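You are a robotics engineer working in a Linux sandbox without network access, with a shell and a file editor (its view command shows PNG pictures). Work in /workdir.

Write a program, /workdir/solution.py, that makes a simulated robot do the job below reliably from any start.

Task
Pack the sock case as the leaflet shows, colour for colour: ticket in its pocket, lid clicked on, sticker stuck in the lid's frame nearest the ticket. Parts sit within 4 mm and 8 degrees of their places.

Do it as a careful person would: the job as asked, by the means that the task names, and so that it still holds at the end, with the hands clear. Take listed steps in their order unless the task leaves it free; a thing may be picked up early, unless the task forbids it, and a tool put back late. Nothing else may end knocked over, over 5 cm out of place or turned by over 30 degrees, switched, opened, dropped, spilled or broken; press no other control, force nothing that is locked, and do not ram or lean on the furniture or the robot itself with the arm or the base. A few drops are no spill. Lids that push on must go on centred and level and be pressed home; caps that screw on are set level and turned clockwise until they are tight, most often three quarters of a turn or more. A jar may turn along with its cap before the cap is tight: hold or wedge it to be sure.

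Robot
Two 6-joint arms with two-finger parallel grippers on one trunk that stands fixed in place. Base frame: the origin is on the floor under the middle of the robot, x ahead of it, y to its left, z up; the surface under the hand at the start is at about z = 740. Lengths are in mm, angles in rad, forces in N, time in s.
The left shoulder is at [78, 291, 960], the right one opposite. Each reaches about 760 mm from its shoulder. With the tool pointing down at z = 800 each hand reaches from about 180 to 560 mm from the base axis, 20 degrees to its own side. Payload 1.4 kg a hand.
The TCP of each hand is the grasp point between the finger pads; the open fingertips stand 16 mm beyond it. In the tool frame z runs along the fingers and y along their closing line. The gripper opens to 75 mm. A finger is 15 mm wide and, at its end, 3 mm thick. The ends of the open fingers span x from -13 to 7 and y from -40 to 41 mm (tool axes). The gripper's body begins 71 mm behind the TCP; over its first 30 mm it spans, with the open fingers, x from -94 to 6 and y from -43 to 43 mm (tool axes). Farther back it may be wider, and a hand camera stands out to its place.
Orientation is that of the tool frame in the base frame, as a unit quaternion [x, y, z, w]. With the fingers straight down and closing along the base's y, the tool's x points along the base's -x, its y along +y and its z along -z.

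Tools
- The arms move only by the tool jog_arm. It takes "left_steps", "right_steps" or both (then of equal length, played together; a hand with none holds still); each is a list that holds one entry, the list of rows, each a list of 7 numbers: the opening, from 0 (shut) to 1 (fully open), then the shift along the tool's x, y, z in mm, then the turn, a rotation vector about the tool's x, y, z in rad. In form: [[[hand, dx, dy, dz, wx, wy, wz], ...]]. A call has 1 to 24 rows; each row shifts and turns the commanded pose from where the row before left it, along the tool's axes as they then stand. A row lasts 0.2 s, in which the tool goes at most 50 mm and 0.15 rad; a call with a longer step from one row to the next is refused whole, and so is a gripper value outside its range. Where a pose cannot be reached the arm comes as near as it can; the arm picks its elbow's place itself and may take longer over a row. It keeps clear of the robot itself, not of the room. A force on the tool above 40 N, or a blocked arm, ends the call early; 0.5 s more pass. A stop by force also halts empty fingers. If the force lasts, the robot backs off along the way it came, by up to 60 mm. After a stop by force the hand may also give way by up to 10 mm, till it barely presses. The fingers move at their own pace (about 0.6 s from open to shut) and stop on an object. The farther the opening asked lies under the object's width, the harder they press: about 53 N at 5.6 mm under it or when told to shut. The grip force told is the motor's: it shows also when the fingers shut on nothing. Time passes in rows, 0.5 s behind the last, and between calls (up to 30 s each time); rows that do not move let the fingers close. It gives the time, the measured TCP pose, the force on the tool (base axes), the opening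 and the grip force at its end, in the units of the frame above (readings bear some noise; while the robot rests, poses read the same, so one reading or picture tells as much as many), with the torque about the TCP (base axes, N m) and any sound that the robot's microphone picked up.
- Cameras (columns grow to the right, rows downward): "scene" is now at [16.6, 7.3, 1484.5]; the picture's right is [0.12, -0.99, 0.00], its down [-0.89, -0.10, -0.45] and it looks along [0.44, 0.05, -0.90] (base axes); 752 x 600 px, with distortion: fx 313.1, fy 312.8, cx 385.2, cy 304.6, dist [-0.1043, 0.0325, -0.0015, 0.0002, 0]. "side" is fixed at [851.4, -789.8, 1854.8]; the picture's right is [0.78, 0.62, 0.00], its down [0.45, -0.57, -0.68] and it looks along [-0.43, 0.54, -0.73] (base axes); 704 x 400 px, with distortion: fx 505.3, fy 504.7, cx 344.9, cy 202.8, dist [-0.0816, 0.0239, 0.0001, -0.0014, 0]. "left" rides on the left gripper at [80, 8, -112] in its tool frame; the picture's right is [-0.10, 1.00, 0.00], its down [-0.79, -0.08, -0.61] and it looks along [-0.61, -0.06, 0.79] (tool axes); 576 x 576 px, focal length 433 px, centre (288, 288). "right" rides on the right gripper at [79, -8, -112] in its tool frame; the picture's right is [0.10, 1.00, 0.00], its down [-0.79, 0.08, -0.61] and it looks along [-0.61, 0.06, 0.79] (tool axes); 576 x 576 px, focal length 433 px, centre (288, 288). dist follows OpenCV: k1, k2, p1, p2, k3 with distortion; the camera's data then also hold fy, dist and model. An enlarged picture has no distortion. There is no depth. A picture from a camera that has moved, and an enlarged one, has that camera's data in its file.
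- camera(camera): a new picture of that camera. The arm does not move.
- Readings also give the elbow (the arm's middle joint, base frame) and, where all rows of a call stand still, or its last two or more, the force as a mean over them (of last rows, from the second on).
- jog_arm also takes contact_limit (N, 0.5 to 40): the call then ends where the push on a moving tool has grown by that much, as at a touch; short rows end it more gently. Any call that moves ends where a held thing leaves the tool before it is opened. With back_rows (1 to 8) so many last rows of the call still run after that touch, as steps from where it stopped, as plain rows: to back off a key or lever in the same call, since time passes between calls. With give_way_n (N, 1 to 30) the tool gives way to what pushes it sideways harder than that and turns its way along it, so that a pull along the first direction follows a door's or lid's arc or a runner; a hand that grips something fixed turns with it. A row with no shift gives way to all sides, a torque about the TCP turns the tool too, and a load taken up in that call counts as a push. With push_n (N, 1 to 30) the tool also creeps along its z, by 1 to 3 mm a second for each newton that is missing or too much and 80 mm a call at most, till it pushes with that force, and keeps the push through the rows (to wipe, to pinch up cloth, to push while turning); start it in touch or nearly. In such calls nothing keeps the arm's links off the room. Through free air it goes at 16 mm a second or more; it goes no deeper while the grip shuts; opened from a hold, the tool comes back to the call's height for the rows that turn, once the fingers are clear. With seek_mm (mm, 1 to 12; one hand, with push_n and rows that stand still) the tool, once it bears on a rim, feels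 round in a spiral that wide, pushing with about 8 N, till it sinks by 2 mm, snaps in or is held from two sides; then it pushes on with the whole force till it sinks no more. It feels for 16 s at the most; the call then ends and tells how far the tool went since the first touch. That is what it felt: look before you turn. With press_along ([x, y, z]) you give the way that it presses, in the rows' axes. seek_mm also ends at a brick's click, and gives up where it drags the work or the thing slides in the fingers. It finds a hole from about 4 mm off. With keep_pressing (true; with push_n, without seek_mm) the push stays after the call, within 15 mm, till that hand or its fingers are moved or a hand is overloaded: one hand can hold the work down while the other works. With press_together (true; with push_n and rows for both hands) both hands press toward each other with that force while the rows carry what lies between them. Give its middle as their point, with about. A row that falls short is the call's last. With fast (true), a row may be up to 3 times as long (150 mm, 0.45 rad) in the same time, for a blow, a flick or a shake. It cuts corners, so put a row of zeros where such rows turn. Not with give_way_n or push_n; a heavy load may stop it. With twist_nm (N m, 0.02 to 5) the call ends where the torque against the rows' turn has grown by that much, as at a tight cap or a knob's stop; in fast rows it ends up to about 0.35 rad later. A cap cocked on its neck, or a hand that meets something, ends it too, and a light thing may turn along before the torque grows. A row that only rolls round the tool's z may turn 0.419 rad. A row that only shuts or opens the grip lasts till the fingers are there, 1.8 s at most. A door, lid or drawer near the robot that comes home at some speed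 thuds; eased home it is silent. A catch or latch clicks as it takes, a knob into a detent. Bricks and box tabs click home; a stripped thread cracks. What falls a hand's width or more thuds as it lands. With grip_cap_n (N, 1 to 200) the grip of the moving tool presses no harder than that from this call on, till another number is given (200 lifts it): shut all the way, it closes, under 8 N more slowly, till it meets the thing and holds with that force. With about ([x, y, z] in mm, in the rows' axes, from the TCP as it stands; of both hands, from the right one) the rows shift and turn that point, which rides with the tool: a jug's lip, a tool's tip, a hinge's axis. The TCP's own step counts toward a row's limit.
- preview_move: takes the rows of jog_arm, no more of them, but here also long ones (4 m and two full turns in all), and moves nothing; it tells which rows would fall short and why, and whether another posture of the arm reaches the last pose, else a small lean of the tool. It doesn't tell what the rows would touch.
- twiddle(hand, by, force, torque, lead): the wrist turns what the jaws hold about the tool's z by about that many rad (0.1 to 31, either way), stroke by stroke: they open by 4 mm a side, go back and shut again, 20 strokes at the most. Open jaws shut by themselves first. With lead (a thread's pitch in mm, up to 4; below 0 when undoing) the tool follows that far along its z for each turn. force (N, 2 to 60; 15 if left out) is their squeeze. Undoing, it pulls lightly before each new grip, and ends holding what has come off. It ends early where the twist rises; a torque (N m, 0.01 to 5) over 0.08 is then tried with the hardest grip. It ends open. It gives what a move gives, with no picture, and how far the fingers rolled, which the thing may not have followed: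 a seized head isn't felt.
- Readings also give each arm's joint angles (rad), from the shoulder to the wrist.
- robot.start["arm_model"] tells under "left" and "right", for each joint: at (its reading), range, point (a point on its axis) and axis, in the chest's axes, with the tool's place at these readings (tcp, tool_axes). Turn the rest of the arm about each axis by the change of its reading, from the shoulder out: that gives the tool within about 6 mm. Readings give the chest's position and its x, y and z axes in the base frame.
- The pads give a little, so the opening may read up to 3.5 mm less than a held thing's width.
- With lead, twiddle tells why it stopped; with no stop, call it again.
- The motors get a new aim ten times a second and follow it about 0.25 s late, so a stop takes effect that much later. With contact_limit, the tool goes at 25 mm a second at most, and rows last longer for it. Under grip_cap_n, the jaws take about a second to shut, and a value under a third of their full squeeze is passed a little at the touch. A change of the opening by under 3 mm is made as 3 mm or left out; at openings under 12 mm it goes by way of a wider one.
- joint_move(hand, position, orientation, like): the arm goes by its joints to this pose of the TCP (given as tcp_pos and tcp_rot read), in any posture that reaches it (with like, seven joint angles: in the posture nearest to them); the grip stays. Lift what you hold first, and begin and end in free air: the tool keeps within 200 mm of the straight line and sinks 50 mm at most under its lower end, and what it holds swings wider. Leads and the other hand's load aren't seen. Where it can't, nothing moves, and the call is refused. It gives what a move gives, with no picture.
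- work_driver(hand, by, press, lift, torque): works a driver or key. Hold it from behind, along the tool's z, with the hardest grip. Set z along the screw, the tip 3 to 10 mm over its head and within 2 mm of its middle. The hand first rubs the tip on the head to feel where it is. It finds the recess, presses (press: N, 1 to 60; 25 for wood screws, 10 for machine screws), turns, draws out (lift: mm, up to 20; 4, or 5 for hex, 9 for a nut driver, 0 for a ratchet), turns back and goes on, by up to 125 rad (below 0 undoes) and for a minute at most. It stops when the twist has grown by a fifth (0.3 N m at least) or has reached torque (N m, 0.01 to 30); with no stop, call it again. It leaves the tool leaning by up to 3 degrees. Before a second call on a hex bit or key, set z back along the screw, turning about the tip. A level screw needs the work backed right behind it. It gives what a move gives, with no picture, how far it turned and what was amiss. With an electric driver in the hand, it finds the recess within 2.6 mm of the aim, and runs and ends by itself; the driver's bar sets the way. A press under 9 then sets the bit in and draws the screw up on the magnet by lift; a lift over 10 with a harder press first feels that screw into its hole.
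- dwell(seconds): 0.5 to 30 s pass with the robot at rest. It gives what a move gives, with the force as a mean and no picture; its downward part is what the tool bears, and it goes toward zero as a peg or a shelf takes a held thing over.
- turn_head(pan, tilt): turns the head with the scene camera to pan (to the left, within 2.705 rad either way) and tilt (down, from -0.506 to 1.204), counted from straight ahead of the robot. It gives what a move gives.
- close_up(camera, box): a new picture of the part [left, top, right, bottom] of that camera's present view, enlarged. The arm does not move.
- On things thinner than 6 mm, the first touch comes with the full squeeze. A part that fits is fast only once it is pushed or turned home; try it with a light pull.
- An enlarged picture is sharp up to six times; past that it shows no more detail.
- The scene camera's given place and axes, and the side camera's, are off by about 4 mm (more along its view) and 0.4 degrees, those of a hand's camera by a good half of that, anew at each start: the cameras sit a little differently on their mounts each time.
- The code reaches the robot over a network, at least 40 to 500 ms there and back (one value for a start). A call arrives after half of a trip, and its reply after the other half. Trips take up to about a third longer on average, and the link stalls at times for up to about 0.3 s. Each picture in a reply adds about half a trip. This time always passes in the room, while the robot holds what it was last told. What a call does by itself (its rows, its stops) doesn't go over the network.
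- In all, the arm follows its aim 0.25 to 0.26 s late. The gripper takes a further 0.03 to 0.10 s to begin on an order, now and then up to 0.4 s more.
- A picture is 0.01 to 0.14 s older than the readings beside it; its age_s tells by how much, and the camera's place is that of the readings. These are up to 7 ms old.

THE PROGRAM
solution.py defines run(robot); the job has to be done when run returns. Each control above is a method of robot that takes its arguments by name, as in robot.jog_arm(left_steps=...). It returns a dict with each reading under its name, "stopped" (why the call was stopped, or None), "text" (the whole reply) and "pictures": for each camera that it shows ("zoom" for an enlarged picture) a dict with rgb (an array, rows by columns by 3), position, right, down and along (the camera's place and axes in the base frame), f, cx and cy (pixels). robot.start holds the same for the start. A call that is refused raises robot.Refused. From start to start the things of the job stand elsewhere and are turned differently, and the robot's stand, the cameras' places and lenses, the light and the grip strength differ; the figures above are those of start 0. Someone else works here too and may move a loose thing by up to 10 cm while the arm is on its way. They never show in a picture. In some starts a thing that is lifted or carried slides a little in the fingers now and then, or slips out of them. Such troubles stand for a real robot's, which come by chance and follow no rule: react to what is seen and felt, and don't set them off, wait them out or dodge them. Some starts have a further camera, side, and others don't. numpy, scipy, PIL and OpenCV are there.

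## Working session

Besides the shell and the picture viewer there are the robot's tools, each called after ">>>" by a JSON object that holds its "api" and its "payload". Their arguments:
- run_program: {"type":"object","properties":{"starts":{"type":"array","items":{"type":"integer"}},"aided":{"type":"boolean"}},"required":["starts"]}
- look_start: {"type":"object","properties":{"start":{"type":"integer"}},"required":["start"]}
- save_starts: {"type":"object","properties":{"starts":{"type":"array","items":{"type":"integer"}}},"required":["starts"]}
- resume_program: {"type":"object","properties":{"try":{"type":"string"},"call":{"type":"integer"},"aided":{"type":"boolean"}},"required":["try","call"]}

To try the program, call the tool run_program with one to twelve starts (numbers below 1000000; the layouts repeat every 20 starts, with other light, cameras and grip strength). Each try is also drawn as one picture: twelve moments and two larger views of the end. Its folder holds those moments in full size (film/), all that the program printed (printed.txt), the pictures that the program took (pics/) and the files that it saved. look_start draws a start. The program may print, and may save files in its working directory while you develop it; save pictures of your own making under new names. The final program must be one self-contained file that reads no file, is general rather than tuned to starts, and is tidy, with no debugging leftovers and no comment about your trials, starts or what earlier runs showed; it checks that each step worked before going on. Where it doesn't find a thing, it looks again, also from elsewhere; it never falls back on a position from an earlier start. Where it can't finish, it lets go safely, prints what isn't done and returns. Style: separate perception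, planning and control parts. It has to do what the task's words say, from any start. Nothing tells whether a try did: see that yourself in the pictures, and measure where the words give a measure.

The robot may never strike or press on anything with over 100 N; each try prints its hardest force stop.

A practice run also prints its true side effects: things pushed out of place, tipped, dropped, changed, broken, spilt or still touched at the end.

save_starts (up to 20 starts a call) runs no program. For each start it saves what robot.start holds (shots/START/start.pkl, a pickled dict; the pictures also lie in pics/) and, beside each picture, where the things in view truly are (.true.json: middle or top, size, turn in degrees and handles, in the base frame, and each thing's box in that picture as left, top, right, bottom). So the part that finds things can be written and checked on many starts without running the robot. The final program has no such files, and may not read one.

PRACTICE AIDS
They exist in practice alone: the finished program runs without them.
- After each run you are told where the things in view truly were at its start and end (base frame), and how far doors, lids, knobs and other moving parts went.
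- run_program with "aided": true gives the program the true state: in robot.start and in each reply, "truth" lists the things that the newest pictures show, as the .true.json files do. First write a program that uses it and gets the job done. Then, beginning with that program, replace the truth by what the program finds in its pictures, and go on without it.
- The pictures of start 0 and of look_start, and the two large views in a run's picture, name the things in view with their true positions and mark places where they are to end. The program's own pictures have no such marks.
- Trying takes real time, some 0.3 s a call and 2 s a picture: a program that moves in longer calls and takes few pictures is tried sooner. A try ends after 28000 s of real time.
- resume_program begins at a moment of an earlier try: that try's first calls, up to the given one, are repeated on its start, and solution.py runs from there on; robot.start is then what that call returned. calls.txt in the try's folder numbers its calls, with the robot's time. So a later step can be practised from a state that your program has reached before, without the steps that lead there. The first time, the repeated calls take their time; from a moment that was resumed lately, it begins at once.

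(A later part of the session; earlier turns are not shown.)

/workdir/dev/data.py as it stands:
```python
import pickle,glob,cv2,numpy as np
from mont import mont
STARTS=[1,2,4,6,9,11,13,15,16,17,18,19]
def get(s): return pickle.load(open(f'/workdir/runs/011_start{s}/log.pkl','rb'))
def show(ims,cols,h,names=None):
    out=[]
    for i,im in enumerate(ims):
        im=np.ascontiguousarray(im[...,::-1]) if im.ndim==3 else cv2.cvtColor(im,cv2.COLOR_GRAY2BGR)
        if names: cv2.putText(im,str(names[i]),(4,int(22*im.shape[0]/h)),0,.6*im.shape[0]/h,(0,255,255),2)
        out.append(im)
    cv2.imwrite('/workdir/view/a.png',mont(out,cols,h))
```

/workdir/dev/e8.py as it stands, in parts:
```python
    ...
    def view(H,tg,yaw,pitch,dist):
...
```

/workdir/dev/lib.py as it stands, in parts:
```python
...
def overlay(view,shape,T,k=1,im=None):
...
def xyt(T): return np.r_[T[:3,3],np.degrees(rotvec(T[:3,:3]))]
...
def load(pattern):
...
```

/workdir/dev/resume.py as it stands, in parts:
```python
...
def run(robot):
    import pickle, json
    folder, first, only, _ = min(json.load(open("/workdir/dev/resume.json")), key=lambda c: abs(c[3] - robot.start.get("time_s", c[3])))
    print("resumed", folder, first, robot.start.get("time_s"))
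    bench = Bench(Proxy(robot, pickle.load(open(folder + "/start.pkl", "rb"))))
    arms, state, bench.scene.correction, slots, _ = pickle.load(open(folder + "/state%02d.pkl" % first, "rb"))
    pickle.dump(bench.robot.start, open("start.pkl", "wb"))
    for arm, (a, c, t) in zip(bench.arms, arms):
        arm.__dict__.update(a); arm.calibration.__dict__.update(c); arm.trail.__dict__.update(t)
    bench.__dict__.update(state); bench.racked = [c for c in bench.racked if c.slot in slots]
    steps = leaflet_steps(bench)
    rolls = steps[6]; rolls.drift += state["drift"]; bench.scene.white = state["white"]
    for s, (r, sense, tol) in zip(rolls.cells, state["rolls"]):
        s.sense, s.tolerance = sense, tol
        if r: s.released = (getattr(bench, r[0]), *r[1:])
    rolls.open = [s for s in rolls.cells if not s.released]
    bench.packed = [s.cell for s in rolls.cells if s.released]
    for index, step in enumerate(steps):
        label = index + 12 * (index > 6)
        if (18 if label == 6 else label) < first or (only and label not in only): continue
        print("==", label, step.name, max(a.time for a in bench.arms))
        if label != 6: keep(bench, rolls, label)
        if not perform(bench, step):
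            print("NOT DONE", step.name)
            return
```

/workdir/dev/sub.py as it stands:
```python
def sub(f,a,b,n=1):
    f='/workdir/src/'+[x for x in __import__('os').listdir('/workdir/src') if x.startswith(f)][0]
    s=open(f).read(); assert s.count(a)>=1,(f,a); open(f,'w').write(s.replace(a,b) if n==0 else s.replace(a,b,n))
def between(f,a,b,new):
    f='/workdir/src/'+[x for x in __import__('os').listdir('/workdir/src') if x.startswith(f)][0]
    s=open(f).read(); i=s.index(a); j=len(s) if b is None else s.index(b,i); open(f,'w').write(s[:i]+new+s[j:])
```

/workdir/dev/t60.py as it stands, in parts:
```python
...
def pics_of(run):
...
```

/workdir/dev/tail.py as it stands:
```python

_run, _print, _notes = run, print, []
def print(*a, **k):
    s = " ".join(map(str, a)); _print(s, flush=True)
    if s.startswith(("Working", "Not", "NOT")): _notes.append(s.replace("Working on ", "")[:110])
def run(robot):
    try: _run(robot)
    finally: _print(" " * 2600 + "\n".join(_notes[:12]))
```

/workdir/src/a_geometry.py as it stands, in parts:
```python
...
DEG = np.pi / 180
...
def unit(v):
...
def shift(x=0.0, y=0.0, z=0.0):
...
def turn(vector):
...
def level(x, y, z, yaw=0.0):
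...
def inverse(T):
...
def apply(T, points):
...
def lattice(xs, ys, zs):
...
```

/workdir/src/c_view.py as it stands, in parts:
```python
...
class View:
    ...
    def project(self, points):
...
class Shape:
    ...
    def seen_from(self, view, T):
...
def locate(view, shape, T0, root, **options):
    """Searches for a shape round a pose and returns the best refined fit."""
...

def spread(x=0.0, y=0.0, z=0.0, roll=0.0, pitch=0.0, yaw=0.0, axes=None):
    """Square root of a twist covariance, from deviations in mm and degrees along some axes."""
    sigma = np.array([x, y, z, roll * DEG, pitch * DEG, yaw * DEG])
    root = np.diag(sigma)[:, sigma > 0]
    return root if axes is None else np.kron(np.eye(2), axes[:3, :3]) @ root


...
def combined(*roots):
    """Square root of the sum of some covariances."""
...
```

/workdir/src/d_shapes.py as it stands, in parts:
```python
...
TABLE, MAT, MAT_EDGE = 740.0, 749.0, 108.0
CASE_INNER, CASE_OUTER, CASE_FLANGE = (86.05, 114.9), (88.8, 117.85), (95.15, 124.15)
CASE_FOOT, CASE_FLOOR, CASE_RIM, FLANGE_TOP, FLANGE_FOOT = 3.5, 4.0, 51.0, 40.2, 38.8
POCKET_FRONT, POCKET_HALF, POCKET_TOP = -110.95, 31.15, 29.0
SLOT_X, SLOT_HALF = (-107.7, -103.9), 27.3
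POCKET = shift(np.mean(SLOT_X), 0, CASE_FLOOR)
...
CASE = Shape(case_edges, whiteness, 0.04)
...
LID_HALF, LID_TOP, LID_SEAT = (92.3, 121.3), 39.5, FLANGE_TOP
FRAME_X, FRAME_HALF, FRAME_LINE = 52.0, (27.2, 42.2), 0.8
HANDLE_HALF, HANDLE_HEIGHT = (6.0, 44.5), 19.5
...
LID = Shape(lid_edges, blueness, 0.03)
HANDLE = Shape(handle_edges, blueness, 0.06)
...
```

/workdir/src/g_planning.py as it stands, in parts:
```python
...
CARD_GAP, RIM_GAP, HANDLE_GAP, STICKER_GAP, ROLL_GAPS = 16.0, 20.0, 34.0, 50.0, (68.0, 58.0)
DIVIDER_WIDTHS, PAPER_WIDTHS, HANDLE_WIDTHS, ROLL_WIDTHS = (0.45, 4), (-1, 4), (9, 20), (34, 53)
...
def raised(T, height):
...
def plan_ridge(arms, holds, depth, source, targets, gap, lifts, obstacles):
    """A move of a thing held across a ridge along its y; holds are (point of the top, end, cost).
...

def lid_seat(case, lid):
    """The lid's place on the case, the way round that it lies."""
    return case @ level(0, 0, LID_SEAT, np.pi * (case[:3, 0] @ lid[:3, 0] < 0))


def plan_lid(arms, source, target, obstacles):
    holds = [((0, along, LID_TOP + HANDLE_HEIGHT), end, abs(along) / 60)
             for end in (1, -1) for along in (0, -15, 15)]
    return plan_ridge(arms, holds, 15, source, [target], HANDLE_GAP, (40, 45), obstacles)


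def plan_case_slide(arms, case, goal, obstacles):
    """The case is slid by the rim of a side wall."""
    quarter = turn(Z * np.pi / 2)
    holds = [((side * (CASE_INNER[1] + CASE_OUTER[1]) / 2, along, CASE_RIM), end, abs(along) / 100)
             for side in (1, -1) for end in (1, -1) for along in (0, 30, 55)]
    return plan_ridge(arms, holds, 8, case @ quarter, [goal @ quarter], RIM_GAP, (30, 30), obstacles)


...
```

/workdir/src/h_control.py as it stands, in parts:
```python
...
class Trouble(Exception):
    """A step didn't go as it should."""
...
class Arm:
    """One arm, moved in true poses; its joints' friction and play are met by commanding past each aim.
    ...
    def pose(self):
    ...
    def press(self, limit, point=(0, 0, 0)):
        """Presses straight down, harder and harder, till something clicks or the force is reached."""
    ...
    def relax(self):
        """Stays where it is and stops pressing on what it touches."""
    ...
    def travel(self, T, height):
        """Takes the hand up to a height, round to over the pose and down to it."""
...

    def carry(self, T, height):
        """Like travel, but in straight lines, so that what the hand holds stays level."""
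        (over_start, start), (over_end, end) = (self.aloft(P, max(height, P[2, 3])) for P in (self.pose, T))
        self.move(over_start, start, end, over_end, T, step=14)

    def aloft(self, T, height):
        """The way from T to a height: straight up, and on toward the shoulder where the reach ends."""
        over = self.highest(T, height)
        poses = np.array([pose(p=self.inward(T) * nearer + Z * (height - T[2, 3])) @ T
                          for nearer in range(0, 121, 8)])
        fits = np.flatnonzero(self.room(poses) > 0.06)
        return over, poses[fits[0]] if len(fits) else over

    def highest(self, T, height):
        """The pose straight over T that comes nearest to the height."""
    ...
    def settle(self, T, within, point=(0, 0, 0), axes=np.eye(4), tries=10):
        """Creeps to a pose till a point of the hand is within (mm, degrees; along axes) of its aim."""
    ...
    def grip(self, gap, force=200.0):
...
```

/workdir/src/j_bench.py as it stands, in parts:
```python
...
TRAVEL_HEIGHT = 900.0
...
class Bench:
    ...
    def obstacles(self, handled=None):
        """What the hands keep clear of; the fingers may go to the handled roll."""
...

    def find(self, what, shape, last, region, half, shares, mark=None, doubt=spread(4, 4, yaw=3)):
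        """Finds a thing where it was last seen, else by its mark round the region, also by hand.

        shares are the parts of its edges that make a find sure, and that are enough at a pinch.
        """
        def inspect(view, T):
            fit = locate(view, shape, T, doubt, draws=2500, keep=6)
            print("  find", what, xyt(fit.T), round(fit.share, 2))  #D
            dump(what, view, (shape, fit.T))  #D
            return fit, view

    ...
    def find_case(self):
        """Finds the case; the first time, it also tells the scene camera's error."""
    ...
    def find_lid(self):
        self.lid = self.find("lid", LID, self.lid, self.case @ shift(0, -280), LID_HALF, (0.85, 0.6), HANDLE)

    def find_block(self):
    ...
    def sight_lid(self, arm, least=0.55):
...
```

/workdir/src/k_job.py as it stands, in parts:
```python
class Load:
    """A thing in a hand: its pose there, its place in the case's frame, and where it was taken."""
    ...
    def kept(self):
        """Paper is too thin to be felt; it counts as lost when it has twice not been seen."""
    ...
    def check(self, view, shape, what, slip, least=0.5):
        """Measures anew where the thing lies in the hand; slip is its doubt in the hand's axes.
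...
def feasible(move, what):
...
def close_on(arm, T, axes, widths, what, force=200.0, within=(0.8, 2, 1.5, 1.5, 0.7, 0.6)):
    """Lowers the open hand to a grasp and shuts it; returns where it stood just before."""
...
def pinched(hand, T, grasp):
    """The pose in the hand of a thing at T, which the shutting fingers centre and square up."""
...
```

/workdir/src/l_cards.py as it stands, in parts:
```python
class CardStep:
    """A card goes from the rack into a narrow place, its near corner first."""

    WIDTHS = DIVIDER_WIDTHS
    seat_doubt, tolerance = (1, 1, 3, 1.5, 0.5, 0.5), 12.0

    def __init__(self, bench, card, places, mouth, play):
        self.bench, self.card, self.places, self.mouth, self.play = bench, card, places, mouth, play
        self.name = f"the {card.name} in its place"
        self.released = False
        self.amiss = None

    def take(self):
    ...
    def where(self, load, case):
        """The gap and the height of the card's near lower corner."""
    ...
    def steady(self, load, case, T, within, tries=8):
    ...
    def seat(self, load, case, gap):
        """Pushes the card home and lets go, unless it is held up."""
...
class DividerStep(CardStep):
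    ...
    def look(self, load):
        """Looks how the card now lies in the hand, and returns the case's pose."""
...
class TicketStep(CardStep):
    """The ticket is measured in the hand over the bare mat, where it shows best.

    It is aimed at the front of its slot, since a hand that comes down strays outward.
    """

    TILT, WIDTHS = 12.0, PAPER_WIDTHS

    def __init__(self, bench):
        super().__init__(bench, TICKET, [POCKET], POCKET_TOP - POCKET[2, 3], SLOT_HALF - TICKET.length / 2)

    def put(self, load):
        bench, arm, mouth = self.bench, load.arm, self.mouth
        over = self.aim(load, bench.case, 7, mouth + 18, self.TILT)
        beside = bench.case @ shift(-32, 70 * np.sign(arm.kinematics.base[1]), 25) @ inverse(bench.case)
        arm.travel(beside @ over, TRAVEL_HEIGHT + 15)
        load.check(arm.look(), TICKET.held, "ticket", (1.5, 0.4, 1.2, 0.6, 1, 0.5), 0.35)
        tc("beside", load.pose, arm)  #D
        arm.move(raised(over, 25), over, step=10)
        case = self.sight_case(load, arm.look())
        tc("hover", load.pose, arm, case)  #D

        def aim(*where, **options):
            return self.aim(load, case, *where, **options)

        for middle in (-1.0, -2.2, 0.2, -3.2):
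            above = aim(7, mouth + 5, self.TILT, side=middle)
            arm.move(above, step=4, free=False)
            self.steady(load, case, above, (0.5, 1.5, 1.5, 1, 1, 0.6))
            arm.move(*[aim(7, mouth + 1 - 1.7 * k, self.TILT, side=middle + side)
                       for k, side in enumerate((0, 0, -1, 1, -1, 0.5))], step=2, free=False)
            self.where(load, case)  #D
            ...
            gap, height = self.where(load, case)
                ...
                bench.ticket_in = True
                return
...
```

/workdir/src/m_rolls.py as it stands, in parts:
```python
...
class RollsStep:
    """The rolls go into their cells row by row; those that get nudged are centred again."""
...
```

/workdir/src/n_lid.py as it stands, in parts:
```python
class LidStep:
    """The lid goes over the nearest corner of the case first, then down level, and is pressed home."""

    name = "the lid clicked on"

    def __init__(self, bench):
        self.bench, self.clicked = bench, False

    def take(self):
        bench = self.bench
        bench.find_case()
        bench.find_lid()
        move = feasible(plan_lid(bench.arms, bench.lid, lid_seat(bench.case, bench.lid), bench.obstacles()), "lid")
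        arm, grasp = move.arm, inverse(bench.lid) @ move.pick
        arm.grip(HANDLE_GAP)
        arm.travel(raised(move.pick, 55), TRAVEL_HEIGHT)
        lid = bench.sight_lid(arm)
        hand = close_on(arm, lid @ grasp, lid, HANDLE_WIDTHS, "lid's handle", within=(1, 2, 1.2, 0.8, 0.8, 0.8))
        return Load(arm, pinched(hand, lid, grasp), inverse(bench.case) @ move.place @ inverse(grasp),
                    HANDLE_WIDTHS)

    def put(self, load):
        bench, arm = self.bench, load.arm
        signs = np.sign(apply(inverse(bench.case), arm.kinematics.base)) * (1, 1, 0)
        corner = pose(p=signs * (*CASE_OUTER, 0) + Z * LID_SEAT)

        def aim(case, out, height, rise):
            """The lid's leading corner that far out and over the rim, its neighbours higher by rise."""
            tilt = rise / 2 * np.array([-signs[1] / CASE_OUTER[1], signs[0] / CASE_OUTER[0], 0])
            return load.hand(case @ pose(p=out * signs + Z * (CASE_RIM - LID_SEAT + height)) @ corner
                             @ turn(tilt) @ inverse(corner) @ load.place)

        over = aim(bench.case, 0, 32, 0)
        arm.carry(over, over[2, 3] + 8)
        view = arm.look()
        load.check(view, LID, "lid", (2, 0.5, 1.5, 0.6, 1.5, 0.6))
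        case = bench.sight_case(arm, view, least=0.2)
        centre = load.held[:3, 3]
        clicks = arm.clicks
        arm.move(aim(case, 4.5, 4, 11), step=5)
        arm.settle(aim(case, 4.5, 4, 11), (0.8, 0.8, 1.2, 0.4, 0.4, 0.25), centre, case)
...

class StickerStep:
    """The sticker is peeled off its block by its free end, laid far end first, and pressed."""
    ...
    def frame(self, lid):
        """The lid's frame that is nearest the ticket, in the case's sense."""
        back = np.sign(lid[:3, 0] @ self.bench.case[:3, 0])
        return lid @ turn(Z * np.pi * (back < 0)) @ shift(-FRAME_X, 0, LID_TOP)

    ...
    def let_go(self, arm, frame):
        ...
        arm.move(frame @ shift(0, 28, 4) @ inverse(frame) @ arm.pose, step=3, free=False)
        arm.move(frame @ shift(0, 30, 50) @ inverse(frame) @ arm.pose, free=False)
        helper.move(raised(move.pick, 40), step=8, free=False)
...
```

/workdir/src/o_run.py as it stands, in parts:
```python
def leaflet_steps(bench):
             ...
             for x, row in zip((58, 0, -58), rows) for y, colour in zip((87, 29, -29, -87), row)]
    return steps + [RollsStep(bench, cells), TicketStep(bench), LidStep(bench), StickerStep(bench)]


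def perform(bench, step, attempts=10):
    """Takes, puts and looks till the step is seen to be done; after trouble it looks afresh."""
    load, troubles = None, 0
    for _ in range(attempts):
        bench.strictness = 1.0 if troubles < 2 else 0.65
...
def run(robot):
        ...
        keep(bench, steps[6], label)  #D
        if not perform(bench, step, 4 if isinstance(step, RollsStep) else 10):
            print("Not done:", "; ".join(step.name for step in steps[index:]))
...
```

View /workdir/view/a.png

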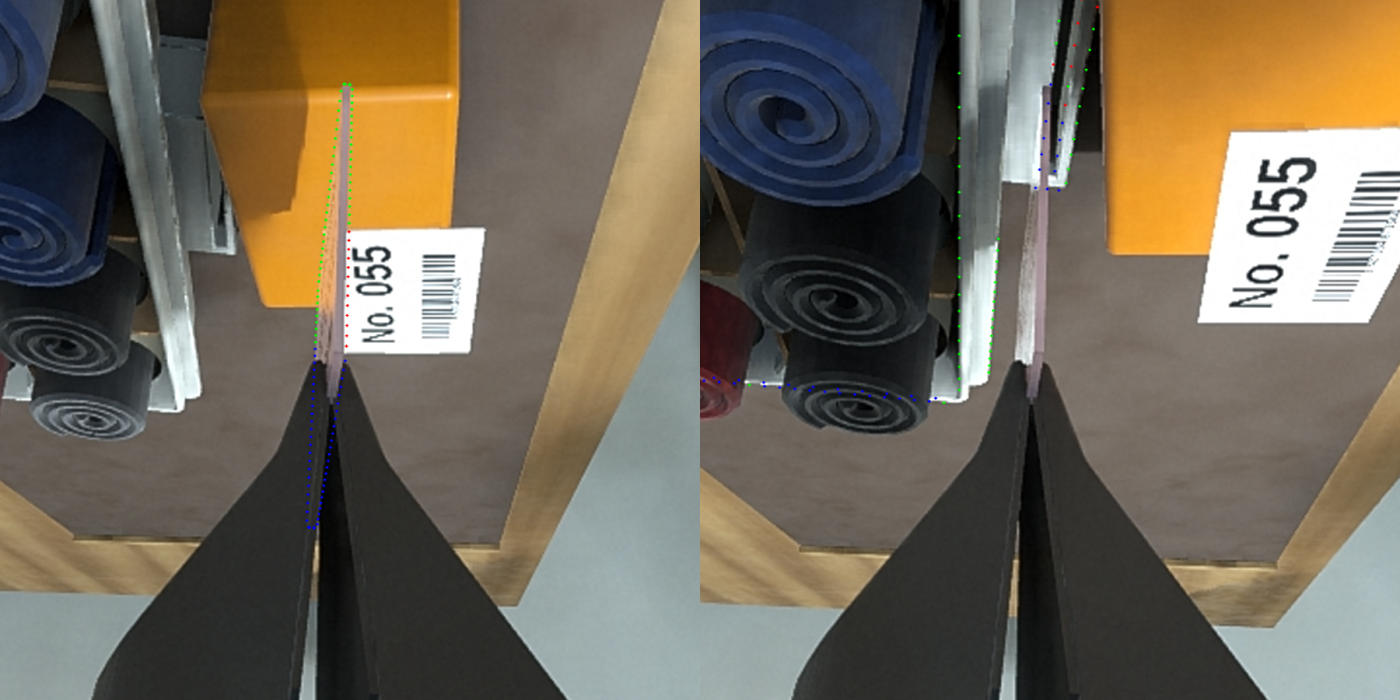

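```bash
cd /workdir/dev; cat > t62.py <<'E'
from lib import *
ims=[]
for run,n in (('040_start98',162),):
  v2,Tc=load(f'{run}/d{n}')
  im=overlay(v2,CASE,Tc,7); 
  for u in v2.project(apply(Tc,[(x,y,POCKET_TOP) for x in (POCKET_FRONT,*SLOT_X) for y in np.arange(-27,28,3)])): cv2.circle(im,(int(u[0]*7),int(u[1]*7)),2,(255,255,0),-1)
  print(xyt(inverse(Tc)@v2.T))
  ims.append(im[0:1100,1700:2500])
from t60 import *
P=[f for t,f in pics_of('040_start98') if 1761<t<1900]; print([os.path.basename(p) for p in P])
show(ims,2,900)
E
python3 t62.py
```

```text
[ -97.4  -144.76  172.81   -8.89  146.67  102.91]
['856_zoom.png', '857_zoom.png', '858_zoom.png', '859_zoom.png', '860_zoom.png', '861_zoom.png', '862_zoom.png', '863_zoom.png', '864_zoom.png', '865_zoom.png', '866_zoom.png', '867_zoom.png', '868_zoom.png', '869_zoom.png', '870_zoom.png', '874_right.png', '880_right.png', '882_right.png']
```

View /workdir/view/a.png

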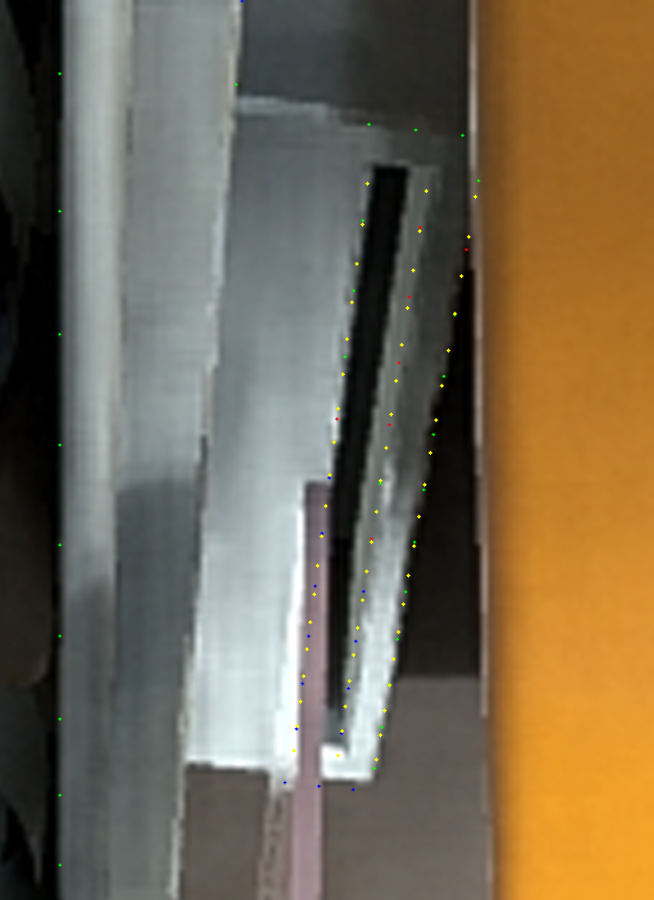

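```bash
cd /workdir; awk '/^== 20/{f=1} f' runs/040_start81/printed.txt | cut -c1-130 | head -16; grep -B8 -A8 -m1 "^Working" runs/039_start70/printed.txt | cut -c1-130;  grep -B8 -A6 -m1 "^Working.*sticker" runs/040_start98/printed.txt | cut -c1-200; grep -B10 -A5 -m1 "^Working.*lid" runs/038_start76/printed.txt | cut -c1-250
```

```text
== 20 the lid clicked on 1391.3
  find case [532.4  56.4 749.    0.    0.   -7.6] 0.86
  find lid [ 564.9 -223.3  749.     0.     0.    -0.1] 1.0
  plan lid right 0.51 pitch 45
   sight lid 0.51 64 [ 8.  -2.4 -9.7 -0.1 -0.1 -0.1]
Working on the lid clicked on: the right hand's camera doesn't show the lid where it should be
  find case [532.4  56.5 749.    0.    0.   -7.6] 0.85
  find lid [ 582.2 -232.5  749.     0.     0.    -0. ] 0.51
  find lid [ 582.3 -248.1  749.     0.     0.    -0. ] 1.0
  plan lid right -2.15 pitch 45
Working on the lid clicked on: no hand can move the lid
  find case [532.4  56.4 749.    0.    0.   -7.6] 0.87
  find lid [ 582.2 -248.1  749.     0.     0.    -0. ] 1.0
  plan lid right -2.15 pitch 45
Working on the lid clicked on: no hand can move the lid
  find case [532.4  56.4 749.    0.    0.   -7.6] 0.86
   at [ 5.7  2.3 37.8] [ 1.2 -0.7  0.4] [-7.7 -5.3  0.3]
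     settle 5 [-2.7 -0.6  1.4 -0.6  0.4 -0. ]
   pivot 1.0 9 0.3
   sight case 0.79 98 [-0.9  0.7 -1.7  0.   0.  -0.1]
   at [ 6.   2.3 29.7] [ 0.2 -0.7  0.2] [-1.5 -4.8  4.2]
   at [ 4.6  0.9 16.2] [ 0.4 -1.2 -0. ] [-1.6 -3.5 10.9]
   pivot 0.75 6 -0.0
   sight case 0.4 50 [ 0.3 -0.3 -0.3  0.3  0.1 -0.8]
Working on the long divider in its place: the right hand's camera doesn't show the case where it should be
  find case [436.6  42.2 749.    0.    0.   -1.2] 0.91
   held 0.81 29 [-0.1  4.   1.5  0.3  0.2  0. ] | 0.77 30 [0.  2.8 3.2 0.1 0.2 0. ]
   sight case 0.87 148 [ 0.   0.5 -1.2  0.1  0.1 -0. ]
     settle 0 [-0.4 -0.5 -1.4  0.1  0.1  0.1]
     settle 0 [ 0.6 -1.1 -0.1 -0.2  0.  -0.1]
   at [-0.6  5.1 40.1] [ 5.8 -0.   0.1] [-1.1 -0.5  1.8]
   at [-1.9 -0.4 39.4] [6.3 0.1 0.1] [ 6.9  4.2 -0.5]
   at [-1.8 -0.7 37.4] [0.6 0.  0.1] [-8.1 -4.6  0. ]
   sight lid 0.66 80 [-1.7 -2.1  2.6 -0.6  0.1  0.2]
   sticker off 0.77 57 [ 2.1 -0.   0.   0.   0.  -2.1] [-0.  -4.7 20.4 30.3  0.   0.1]
     settle 2 [-0.1  0.3  0.9 -0.3 -0.3 -0.3]
   lying [ 0.6  0.1  1.4  0.2 -0.2 -0.1]
   sticker off 0.73 27 [-0.4  0.2  0.  -0.  -0.  -0.1] [0. 0. 0. 0. 0. 0.]
  plan fingertips onto the sticker right 1.0 pitch 20
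     settle 2 [ 0.3 -0.1  0.5  0.4  0.5  0.2]
   holding [-0.2  1.  -0. ] [0.5 2.3 9.8]
Working on the sticker stuck in its frame: the left arm can't reach there
  plan fingertips onto the sticker left 1.0 pitch 15
   sight lid 0.74 126 [-0.5 -0.3  1.6  0.  -0.1 -0.1]
   pressed [ 0.8 -0.5  0. ] [ 5.2 -1.4 10.7]
   pressed [ 2.1 -0.6  0.1] [ 1.9 -1.8 10.4]
   pressed [ 5.8 -1.1 -1. ] [-3.5  0.7  8. ]
   pressed [ 1.6 -0.3  0.2] [ 0.  -1.8  9.4]
  find case [449.5 -10.4 749.    0.    0.    0.2] 0.87
  seated 0.93 [ 0.4  0.7  2.2 -0.4  0.1 -0.1] 2.7 [52]
== 20 the lid clicked on 1549.8
  find case [449.5 -10.4 749.    0.    0.    0.2] 0.85
  find lid [ 454.4 -319.5  749.     0.     0.    -0.4] 1.0
  plan lid right 1.0 pitch 20
   sight lid 0.73 147 [-2.   2.9 -0.6 -0.5  0.8  0.2]
     settle 1 [-0.4 -0.2  0.3  0.1 -0.2 -0. ]
     settle 0 [-0.  -0.2  0.1  0.1 -0.   0. ]
   gap 15.7 [ 0.3  1.1  0.3 -0.2 -0.   0.2]
Working on the lid clicked on: the right arm can't reach there
  find case [449.4 -10.3 749.    0.    0.    0.2] 0.87
   held 0.98 171 [-0.4 -3.4 -2.9 -1.1  0.2 -0.2] | 0.97 169 [-0.3 -3.4 -2.9 -1.2  0.2 -0.2]
   sight case 0.7 38 [ 0.2  1.2  0.1  0.4 -0.1  0.2]
     settle 3 [ 0.1 -0.2 -0.1 -0.1  0.1 -0.2]
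     settle 1 [ 0.7 -0.7  0.5 -0.3 -0.2  0.1]
```

```bash
cd /workdir/dev; cat > t63.py <<'E'
from lib import *
def locate_leaning(view, shape, T):
    top = apply(T, Z * shape.seen_from(view, T)[:, 2].max())
    ray = np.c_[np.r_[30 * unit(top - view.eye), 0, 0, 0]]
    return locate(view, shape, T, carry(T[:3, 3] - top) @ combined(spread(6, 6, 0, 8, 7, 7), ray), draws=20000, keep=6, first=18)
ims=[]
for n in (162,163,164,165,166):
    v,T=load(f'040_start65/d{n}'); t=time.time()
    f=locate_leaning(v,LID,T); print(n,xyt(T),'->',xyt(f.T),round(f.share,2),round(f.score),round(time.time()-t,1), apply(f.T,lattice((-92,92),(-121,121),(0,)))[:,2])
    ims.append(overlay(v,LID,f.T))
for pat in ('040_start67/d003','040_start60/d212','040_start60/d219','040_start81/d003'):
    v,T=load(pat); f0=locate(v,LID,T,spread(4,4,yaw=3),draws=2500); f=locate_leaning(v,LID,T); print(pat,xyt(f0.T),round(f0.share,2),round(f0.score),'->',xyt(f.T),round(f.share,2),round(f.score))
show(ims[1:3],2,400)
E
python3 t63.py
```

```text
162 [ 459.17 -315.58  749.      0.      0.      0.44] -> [ 396.77 -279.27  830.99    2.24   -8.45    1.07] 0.2 -63 0.8 [812.9  821.98 840.01 849.09]
163 [ 484.95 -196.36  749.      0.      0.    -12.69] -> [ 461.37 -173.7   785.65   16.51    0.08    0.51] 1.0 190 0.7 [751.27 820.06 751.25 820.04]
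164 [ 483.32 -203.58  749.      0.      0.    -12.87] -> [ 461.35 -173.71  785.73   16.51    0.09    0.51] 1.0 188 0.6 [751.36 820.14 751.32 820.1 ]
165 [ 296.44 -315.95  749.      0.      0.     -0.42] -> [ 262.75 -314.04  756.3    -3.      4.92   -2.42] 0.57 49 0.7 [770.61 757.53 755.06 741.98]
166 [ 370.38 -286.76  749.      0.      0.     -1.21] -> [ 378.44 -288.79  716.45   -0.72    8.2    -1.53] 0.41 16 0.7 [731.32 727.81 705.1  701.59]
040_start67/d003 [ 465.34 -322.52  749.      0.      0.     -0.27] 1.0 200 -> [ 464.24 -321.63  750.88   -0.01    0.03   -0.3 ] 1.0 200
040_start60/d212 [463.02  -7.37 789.2   -0.     0.    -1.41] 0.94 182 -> [461.18  -7.24 791.75   0.07   0.12  -1.43] 1.0 200
040_start60/d219 [461.22  -8.47 790.39  -0.33  -0.13  -1.06] 0.69 64 -> [461.33  -8.43 790.49  -0.34  -0.27  -0.98] 0.68 62
040_start81/d003 [ 564.92 -223.28  749.      0.      0.     -0.13] 1.0 200 -> [ 563.32 -222.58  751.09   -0.03   -0.01   -0.13] 1.0 200
```

```bash
cd /workdir; cat > /tmp/e.py <<'E'
import sys; sys.path.insert(0,'/workdir/dev')
from sub import *
sub('c_','''def spread(x=0.0''','''def locate_leaning(view, shape, T0):
    """Searches for a shape that may be tipped and off the ground, with its top about where T0 shows it."""
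    top = apply(T0, Z * shape.seen_from(view, T0)[:, 2].max())
    root = combined(spread(6, 6, 0, 8, 7, 7), np.c_[np.r_[30 * unit(top - view.eye), 0, 0, 0]])
    return locate(view, shape, T0, carry(T0[:3, 3] - top) @ root, draws=20000, keep=6, first=18)


def spread(x=0.0''')
sub('j_','''mark=None, doubt=spread(4, 4, yaw=3)):''','''mark=None, doubt=spread(4, 4, yaw=3), leans=False):''')
sub('j_','''keep=6)
            print("  find", what''','''keep=6)
            if leans and fit.share < shares[0]:
                leaning = locate_leaning(view, shape, T)
                fit = leaning if leaning.share >= shares[0] else fit
            print("  find", what''')
sub('j_','''        self.lid = self.find("lid", LID, self.lid, self.case @ shift(0, -280), LID_HALF, (0.85, 0.6), HANDLE)
''','''        self.lid = self.find("lid", LID, self.lid, self.case @ shift(0, -280), LID_HALF, (0.85, 0.6), HANDLE,
                             leans=True)
''')
between('g_','def plan_lid(','def plan_case_slide','''def plan_lid(arms, source, target, obstacles, lean=0.0):
    """A hand that leans reaches farther; it holds higher up, and has to lift the lid's low edge clear."""
    holds = [((0, along, LID_TOP + HANDLE_HEIGHT), end, abs(along) / 60)
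             for end in (1, -1) for along in (0, -15, 15)]
    return plan_ridge(arms, holds, 15 - 16 * np.sin(lean), source @ tipping(source, lean), [target],
                      HANDLE_GAP, (40 + LID_HALF[0] * np.sin(lean), 45), obstacles)


def tipping(lid, lean):
    """How the fingers of a hand that leans toward the robot tip the lid about its handle."""
    pads = shift(z=LID_TOP + HANDLE_HEIGHT / 2)
    return pads @ turn(-Y * lean * np.sign(lid[0, 0])) @ inverse(pads)


''')
between('h_','    def carry(','    def aloft','''    def carry(self, T, height):
        """Like travel, but in straight lines and with its last attitude from the top of the lift on."""
        here = self.pose
        up = max(height, here[2, 3])
        over_end, end = self.aloft(T, max(height, T[2, 3]))
        self.move(self.highest(here, up), self.aloft(pose(T[:3, :3], here[:3, 3]), up)[1], end, over_end, T, step=14)

''')
between('n_','class LidStep','class StickerStep','''class LidStep:
    """The lid goes over the nearest corner of the case first, then down level, and is pressed home.

    If it has come down wrongly it is laid aside, and the steps in contents are gone over again.
    """

    name = "the lid clicked on"

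    def __init__(self, bench, contents):
        self.bench, self.contents = bench, contents
        self.home, self.upset, self.clicked = None, False, False

    def take(self):
        bench = self.bench
        self.home = bench.lid if self.home is None else self.home
        bench.find_case()
        bench.find_lid()
        if self.on_case():
            return None
        if bench.lid[2, 3] > MAT + 6:
            self.lay_aside(self.grasp(self.home))
        if self.upset:
            if not all(perform(bench, step) for step in self.contents):
                raise Trouble("what is in the case isn't in order")
            self.upset = False
            bench.find_lid()
        return self.grasp(bench.case @ shift(z=LID_SEAT))

    def grasp(self, target):
        bench = self.bench
        target = turned_like(target, bench.lid)
        move, lean = None, 0.0
        for angle in np.arange(0, 25, 6) * DEG:
            other = plan_lid(bench.arms, bench.lid, target, bench.obstacles(), angle)
            if move is None or move.merit < 0.25 and other.merit > move.merit + 0.1:
                move, lean = other, angle
        arm, tip = feasible(move, "lid").arm, tipping(bench.lid, lean)
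        print("  lean", lean / DEG)  #D
        grasp = inverse(bench.lid @ tip) @ move.pick
        arm.grip(HANDLE_GAP)
        arm.travel(raised(move.pick, 55), TRAVEL_HEIGHT)
        lid = bench.sight_lid(arm) @ tip
        hand = close_on(arm, lid @ grasp, lid, HANDLE_WIDTHS, "lid's handle", within=(1, 2, 1.2, 0.8, 0.8, 0.8))
        return Load(arm, pinched(hand, lid, grasp), inverse(bench.case) @ target, HANDLE_WIDTHS)

    def lay_aside(self, load):
        arm, place = load.arm, turned_like(self.home, load.pose)
        self.upset = True
        arm.carry(raised(load.hand(place), 25), raised(load.hand(place), CASE_RIM + 40)[2, 3])
        arm.move(raised(load.hand(place), -3), step=4, free=False)
        arm.relax()
        arm.grip(HANDLE_GAP)
        self.bench.lid = place
        arm.move(raised(arm.pose, 35), step=10, free=False)

    def put(self, load):
        try:
            if not any(self.fit_on(load, out, push) for out, push in ((4.5, 5), (5.5, 2.5), (4, 3.5), (6, 6))):
                raise Trouble("the lid rests on the case's rim")
        except Trouble:
            if load.kept():
                self.lay_aside(load)
            raise
        self.press_home(load)

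    def aim(self, load, case, out, height, rise):
        """The hand with the lid's leading corner that far out and over the rim, its neighbours higher by rise."""
        signs = np.sign(apply(inverse(case), load.arm.kinematics.base)) * (1, 1, 0)
        corner = pose(p=signs * (*CASE_OUTER, 0) + Z * LID_SEAT)
        tilt = rise / 2 * np.array([-signs[1] / CASE_OUTER[1], signs[0] / CASE_OUTER[0], 0])
        return load.hand(case @ pose(p=out * signs + Z * (CASE_RIM - LID_SEAT + height)) @ corner
                         @ turn(tilt) @ inverse(corner) @ load.place)

    def sight_case(self, load):
        """The case's pose by the hand's reckoning; the head's camera, which shows the lid over it, has a say."""
        bench, view = self.bench, load.arm.look()
        load.check(view, LID, "lid", (2, 0.5, 1.5, 0.6, 1.5, 0.6))
        case = bench.sight_case(load.arm, view, least=0)
        lid = bench.case @ inverse(case) @ load.pose
        fit = locate(bench.scene.look(lid, LID_HALF), LID, lid, spread(4, 4, 4, 1, 1, 0.7), draws=4000)
        off = (fit.T - lid)[:3, 3] * (1, 1, 0) * (fit.share > 0.4)
        print("   head", round(fit.share, 2), xyt(inverse(lid) @ fit.T))  #D
        return pose(p=-off * max(0.0, 1 - 1.5 / (np.linalg.norm(off) + 1e-6))) @ case

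    def fit_on(self, load, out, push):
        """Hooks the leading corner over the rim and lowers the rest; False if the lid stays on the rim."""
        arm, centre = load.arm, load.held[:3, 3]
        over = self.aim(load, self.bench.case, 0, 32, 0)
        arm.carry(over, over[2, 3] + 8)
        case = self.sight_case(load)
        self.clicks = arm.clicks

        def aim(*where):
            return self.aim(load, case, *where)

        def corners():
            print("   lid at", xyt(inverse(case) @ load.pose @ inverse(load.place) @ shift(z=LID_SEAT)) - (0, 0, LID_SEAT, 0, 0, 0), arm.force)  #D
            return apply(inverse(case @ load.place) @ load.pose, lattice((-90, 90), (-120, 120), (0,)))[:, 2]

        arm.move(aim(out, 4, 11), step=5)
        arm.settle(aim(out, 4, 11), (0.8, 0.8, 1.2, 0.4, 0.4, 0.25), centre, case)
        arm.move(aim(out, -8, 11), step=3, free=False)
        arm.settle(aim(out, -8, 11), (1.2, 1.2, 1.2, 0.5, 0.5, 0.3), centre, case, 3)
        corners()  #D
        arm.move(aim(1.5, -13, 11), aim(-push, -16, 11), step=2.5, free=False)
        if corners().min() > CASE_RIM - LID_SEAT - 3:
            return False
        arm.move(aim(1 - push, -15, 0), step=2, free=False)
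        for wiggle in (0, 1, 1.8):
            arm.move(*[aim(-3, -15, 0) @ load.held @ level(*wiggle * np.array(way)) @ inverse(load.held)
                       for way in ((3, 0, 0, DEG), (0, 3, 0, -DEG), (-3, 0, 0, DEG), (0, -3, 0, -DEG)) if wiggle],
                     aim(-1.5, -14, 0), step=2, free=False)
            if corners().max() < 10:
                return True
        return False

    def press_home(self, load):
        arm = load.arm
        try:
            arm.press(35 if arm.clicks == self.clicks else 12, load.held[:3, 3])
        finally:
            self.clicked = arm.clicks > self.clicks
            print("   snap", self.clicked, arm.force)  #D
            self.bench.lid = self.bench.case @ load.place
            arm.grip(HANDLE_GAP)
        arm.move(raised(arm.pose, 35), step=10, free=False)

    def on_case(self):
        off = inverse(self.bench.case) @ self.bench.lid
        print("  lid", xyt(off))  #D
        return self.clicked and np.linalg.norm(off[:3, 3] - Z * LID_SEAT) < 9

    def done(self):
        self.bench.find_case()
        self.bench.find_lid()
        return self.on_case()


''')
between('g_','def lid_seat(','def plan_lid','''def turned_like(place, lid):
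    """A place for the lid, the way round that it lies."""
    return place @ turn(Z * np.pi * (place[:3, 0] @ lid[:3, 0] < 0))


''')
sub('g_','lid_seat(case, lid)','turned_like(case @ shift(z=LID_SEAT), lid)')
sub('n_','''        back = np.sign(lid[:3, 0] @ self.bench.case[:3, 0])
        return lid @ turn(Z * np.pi * (back < 0)) @ shift(-FRAME_X, 0, LID_TOP)''','''        return turned_like(lid, self.bench.case) @ shift(-FRAME_X, 0, LID_TOP)''')
sub('g_','''def turned_like(place, lid):
    """A place for the lid, the way round that it lies."""
    return place @ turn(Z * np.pi * (place[:3, 0] @ lid[:3, 0] < 0))''','''def turned_like(T, other):
    """Of the lid's two poses in one place, the one that is the same way round as the other pose."""
    return T @ turn(Z * np.pi * (T[:3, 0] @ other[:3, 0] < 0))''')
sub('n_','''        arm.move(frame @ shift(0, 30, 50) @ inverse(frame) @ arm.pose, free=False)''','''        clear = frame @ shift(y=30) @ inverse(frame) @ arm.pose
        arm.move(arm.highest(clear, clear[2, 3] + 50), free=False)''')
sub('o_','''    return steps + [RollsStep(bench, cells), TicketStep(bench), LidStep(bench), StickerStep(bench)]''','''    contents = [RollsStep(bench, cells), TicketStep(bench)]
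    return steps + contents + [LidStep(bench, contents), StickerStep(bench)]''')
sub('o_','def perform(bench, step, attempts=10):','def perform(bench, step):')
sub('o_','for _ in range(attempts):','for _ in range(4 if isinstance(step, RollsStep) else 10):')
sub('o_','perform(bench, step, 4 if isinstance(step, RollsStep) else 10)','perform(bench, step)')
between('l_','        for middle in (-1.0, -2.2',None,'''        middle = -0.8
        for _ in range(4):
            arm.move(aim(7, mouth + 5, self.TILT, side=middle), step=4, free=False)
            self.steady(load, case, aim(7, mouth + 5, self.TILT, side=middle), (0.8, 1.5, 1.5, 1, 1, 0.6), 4)
            case = self.sight_case(load, arm.look())
            self.steady(load, case, aim(7, mouth + 5, self.TILT, side=middle), (0.5, 1.5, 1.5, 1, 1, 0.6))
            arm.move(*[aim(7, mouth + 1 - 1.7 * k, self.TILT, side=middle + side)
                       for k, side in enumerate((0, 0, -1, 1, -1, 0.5))], step=2, free=False)
            self.where(load, case)  #D
            arm.move(aim(-2.5, mouth - 8, self.TILT), aim(-2, mouth - 9), aim(-1, mouth - 15), step=3, free=False)
            gap, height = self.where(load, case)
            aside = (inverse(self.sight_case(load, arm.look()) @ load.place) @ load.pose)[0, 3]
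            print("   aside", round(aside, 1))  #D
            if height < mouth - 7 and abs(aside) < 3.2 and self.seat(load, case, gap + 0.5):
                bench.ticket_in = True
                return
            middle = np.clip(middle - 0.6 * aside, -3, 2.5)
        raise Trouble("the ticket doesn't go into its pocket")

    def tipped(self, seat):
        """The ticket may stand on the mat before its pocket."""
        return [(seat @ shift(POCKET_FRONT - 1 - POCKET[0, 3], 0, -CASE_FLOOR), spread(1.5, 2, 0.5, 1, 3, 2, seat))]


''')
sub('l_','seat_doubt, tolerance = (1, 1, 3, 1.5, 0.5, 0.5), 12.0','seat_doubt, tolerance = (1, 1, 3, 1.5, 0.5, 0.5), 12.0')
sub('l_','''    TILT, WIDTHS = 12.0, PAPER_WIDTHS
''','''    TILT, WIDTHS = 12.0, PAPER_WIDTHS
    tolerance = 6.5
''')
E
python3 /tmp/e.py; dev/build.sh; tail -5 src/l_cards.py | cat -A | tail -3; cat dev/resume.py dev/only.py dev/build.sh
```

```text
        return [(seat @ shift(POCKET_FRONT - 1 - POCKET[0, 3], 0, -CASE_FLOOR), spread(1.5, 2, 0.5, 1, 3, 2, seat))]$
$
$


class Proxy:
    def __init__(s, robot, start): s._r, s.start = robot, start
    def __getattr__(s, k): return getattr(s._r, k)
def run(robot):
    import pickle, json
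    folder, first, only, _ = min(json.load(open("/workdir/dev/resume.json")), key=lambda c: abs(c[3] - robot.start.get("time_s", c[3])))
    print("resumed", folder, first, robot.start.get("time_s"))
    bench = Bench(Proxy(robot, pickle.load(open(folder + "/start.pkl", "rb"))))
    arms, state, bench.scene.correction, slots, _ = pickle.load(open(folder + "/state%02d.pkl" % first, "rb"))
    pickle.dump(bench.robot.start, open("start.pkl", "wb"))
    for arm, (a, c, t) in zip(bench.arms, arms):
        arm.__dict__.update(a); arm.calibration.__dict__.update(c); arm.trail.__dict__.update(t)
    bench.__dict__.update(state); bench.racked = [c for c in bench.racked if c.slot in slots]
    steps = leaflet_steps(bench)
    rolls = steps[6]; rolls.drift += state["drift"]; bench.scene.white = state["white"]
    for s, (r, sense, tol) in zip(rolls.cells, state["rolls"]):
        s.sense, s.tolerance = sense, tol
        if r: s.released = (getattr(bench, r[0]), *r[1:])
    rolls.open = [s for s in rolls.cells if not s.released]
    bench.packed = [s.cell for s in rolls.cells if s.released]
    for index, step in enumerate(steps):
        label = index + 12 * (index > 6)
        if (18 if label == 6 else label) < first or (only and label not in only): continue
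        print("==", label, step.name, max(a.time for a in bench.arms))
        if label != 6: keep(bench, rolls, label)
        if not perform(bench, step):
            print("NOT DONE", step.name)
            return
ONLY=[0]
#!/bin/bash
cd /workdir; if [ "$1" = final ]; then cat src/*.py | grep -v '#D$' | cat -s | python3 -c "
import sys,re; s=sys.stdin.read(); s=re.sub(r'\n+(?=(class |def |# ===.*\n# [A-Z]|# ---.*\n# [A-Z]))','\n\n\n',s); print(s.rstrip())" > solution.py; else cat src/*.py > solution.py; [ -n "$1" ] && cat dev/$1 >> solution.py; cat dev/tail.py >> solution.py; fi; python3 -m py_compile solution.py
python3 /workdir/dev/check.py
```

```bash
cd /workdir; cat > /tmp/e.py <<'E'
import sys; sys.path.insert(0,'/workdir/dev')
from sub import *
sub('n_','''        self.home, self.upset, self.clicked = None, False, False
''','''        self.home, self.clicks = None, 0
        self.upset = self.clicked = False
''')
sub('n_','if corners().max() < 10:','if corners().max() < 10 or arm.clicks > self.clicks:')
E
python3 /tmp/e.py
cat > dev/inject.py <<'E'

ONLY = [0, 19, 20]
_run0, _plan_lid, _fit_on, _sight, _carry, _steps, _tsight = run, plan_lid, LidStep.fit_on, LidStep.sight_case, Arm.carry, leaflet_steps, TicketStep.sight_case
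MODE = {"n": 0, "t": 0}
def leaflet_steps(bench):
    s = _steps(bench); s[-2].contents = s[-2].contents[1:]; return s
def plan_lid(arms, source, target, obstacles, lean=0.0):
    m = _plan_lid(arms, source, target, obstacles, lean)
    if MODE["m"] == 1 and MODE.get("lid") and lean < 15 * DEG: m.merit = -1
    return m
_take = LidStep.take
def take(self):
    MODE["lid"] = 1; return _take(self)
LidStep.take = take
def sight_case(self, load):
    case = _sight(self, load); MODE["n"] += 1
    if MODE["m"] == 3 and MODE["n"] == 1: return shift(9, 3) @ case
    if MODE["m"] == 3 and MODE["n"] == 2: return shift(-7, -7) @ case
    if MODE["m"] == 0 and MODE["n"] == 1: raise Trouble("injected")
    return case
LidStep.sight_case = sight_case
def fit_on(self, load, out, push):
    if MODE["m"] == 2 and not MODE.get("dropped"):
        MODE["dropped"] = 1; over = shift(0, -110) @ self.aim(load, self.bench.case, 0, 32, 0)
        load.arm.carry(over, over[2, 3] + 8); load.arm.grip(HANDLE_GAP); raise Trouble("dropped on purpose")
    return _fit_on(self, load, out, push)
LidStep.fit_on = fit_on
def tsight(self, load, view, doubt=1.0):
    case = _tsight(self, load, view, doubt); MODE["t"] += 1
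    return case @ shift(-6) if MODE["m"] in (0, 2) and MODE["t"] == 2 else case
TicketStep.sight_case = tsight
def run(robot):
    MODE["m"] = int(robot.start["pictures"]["scene"]["rgb"].astype(int).sum()) % 4
    print("MODE", MODE["m"]); _run0(robot)
E
dev/build.sh inject.py
```

```text
DUPLICATES ['plan_lid', 'TicketStep', 'LidStep', 'leaflet_steps']
```

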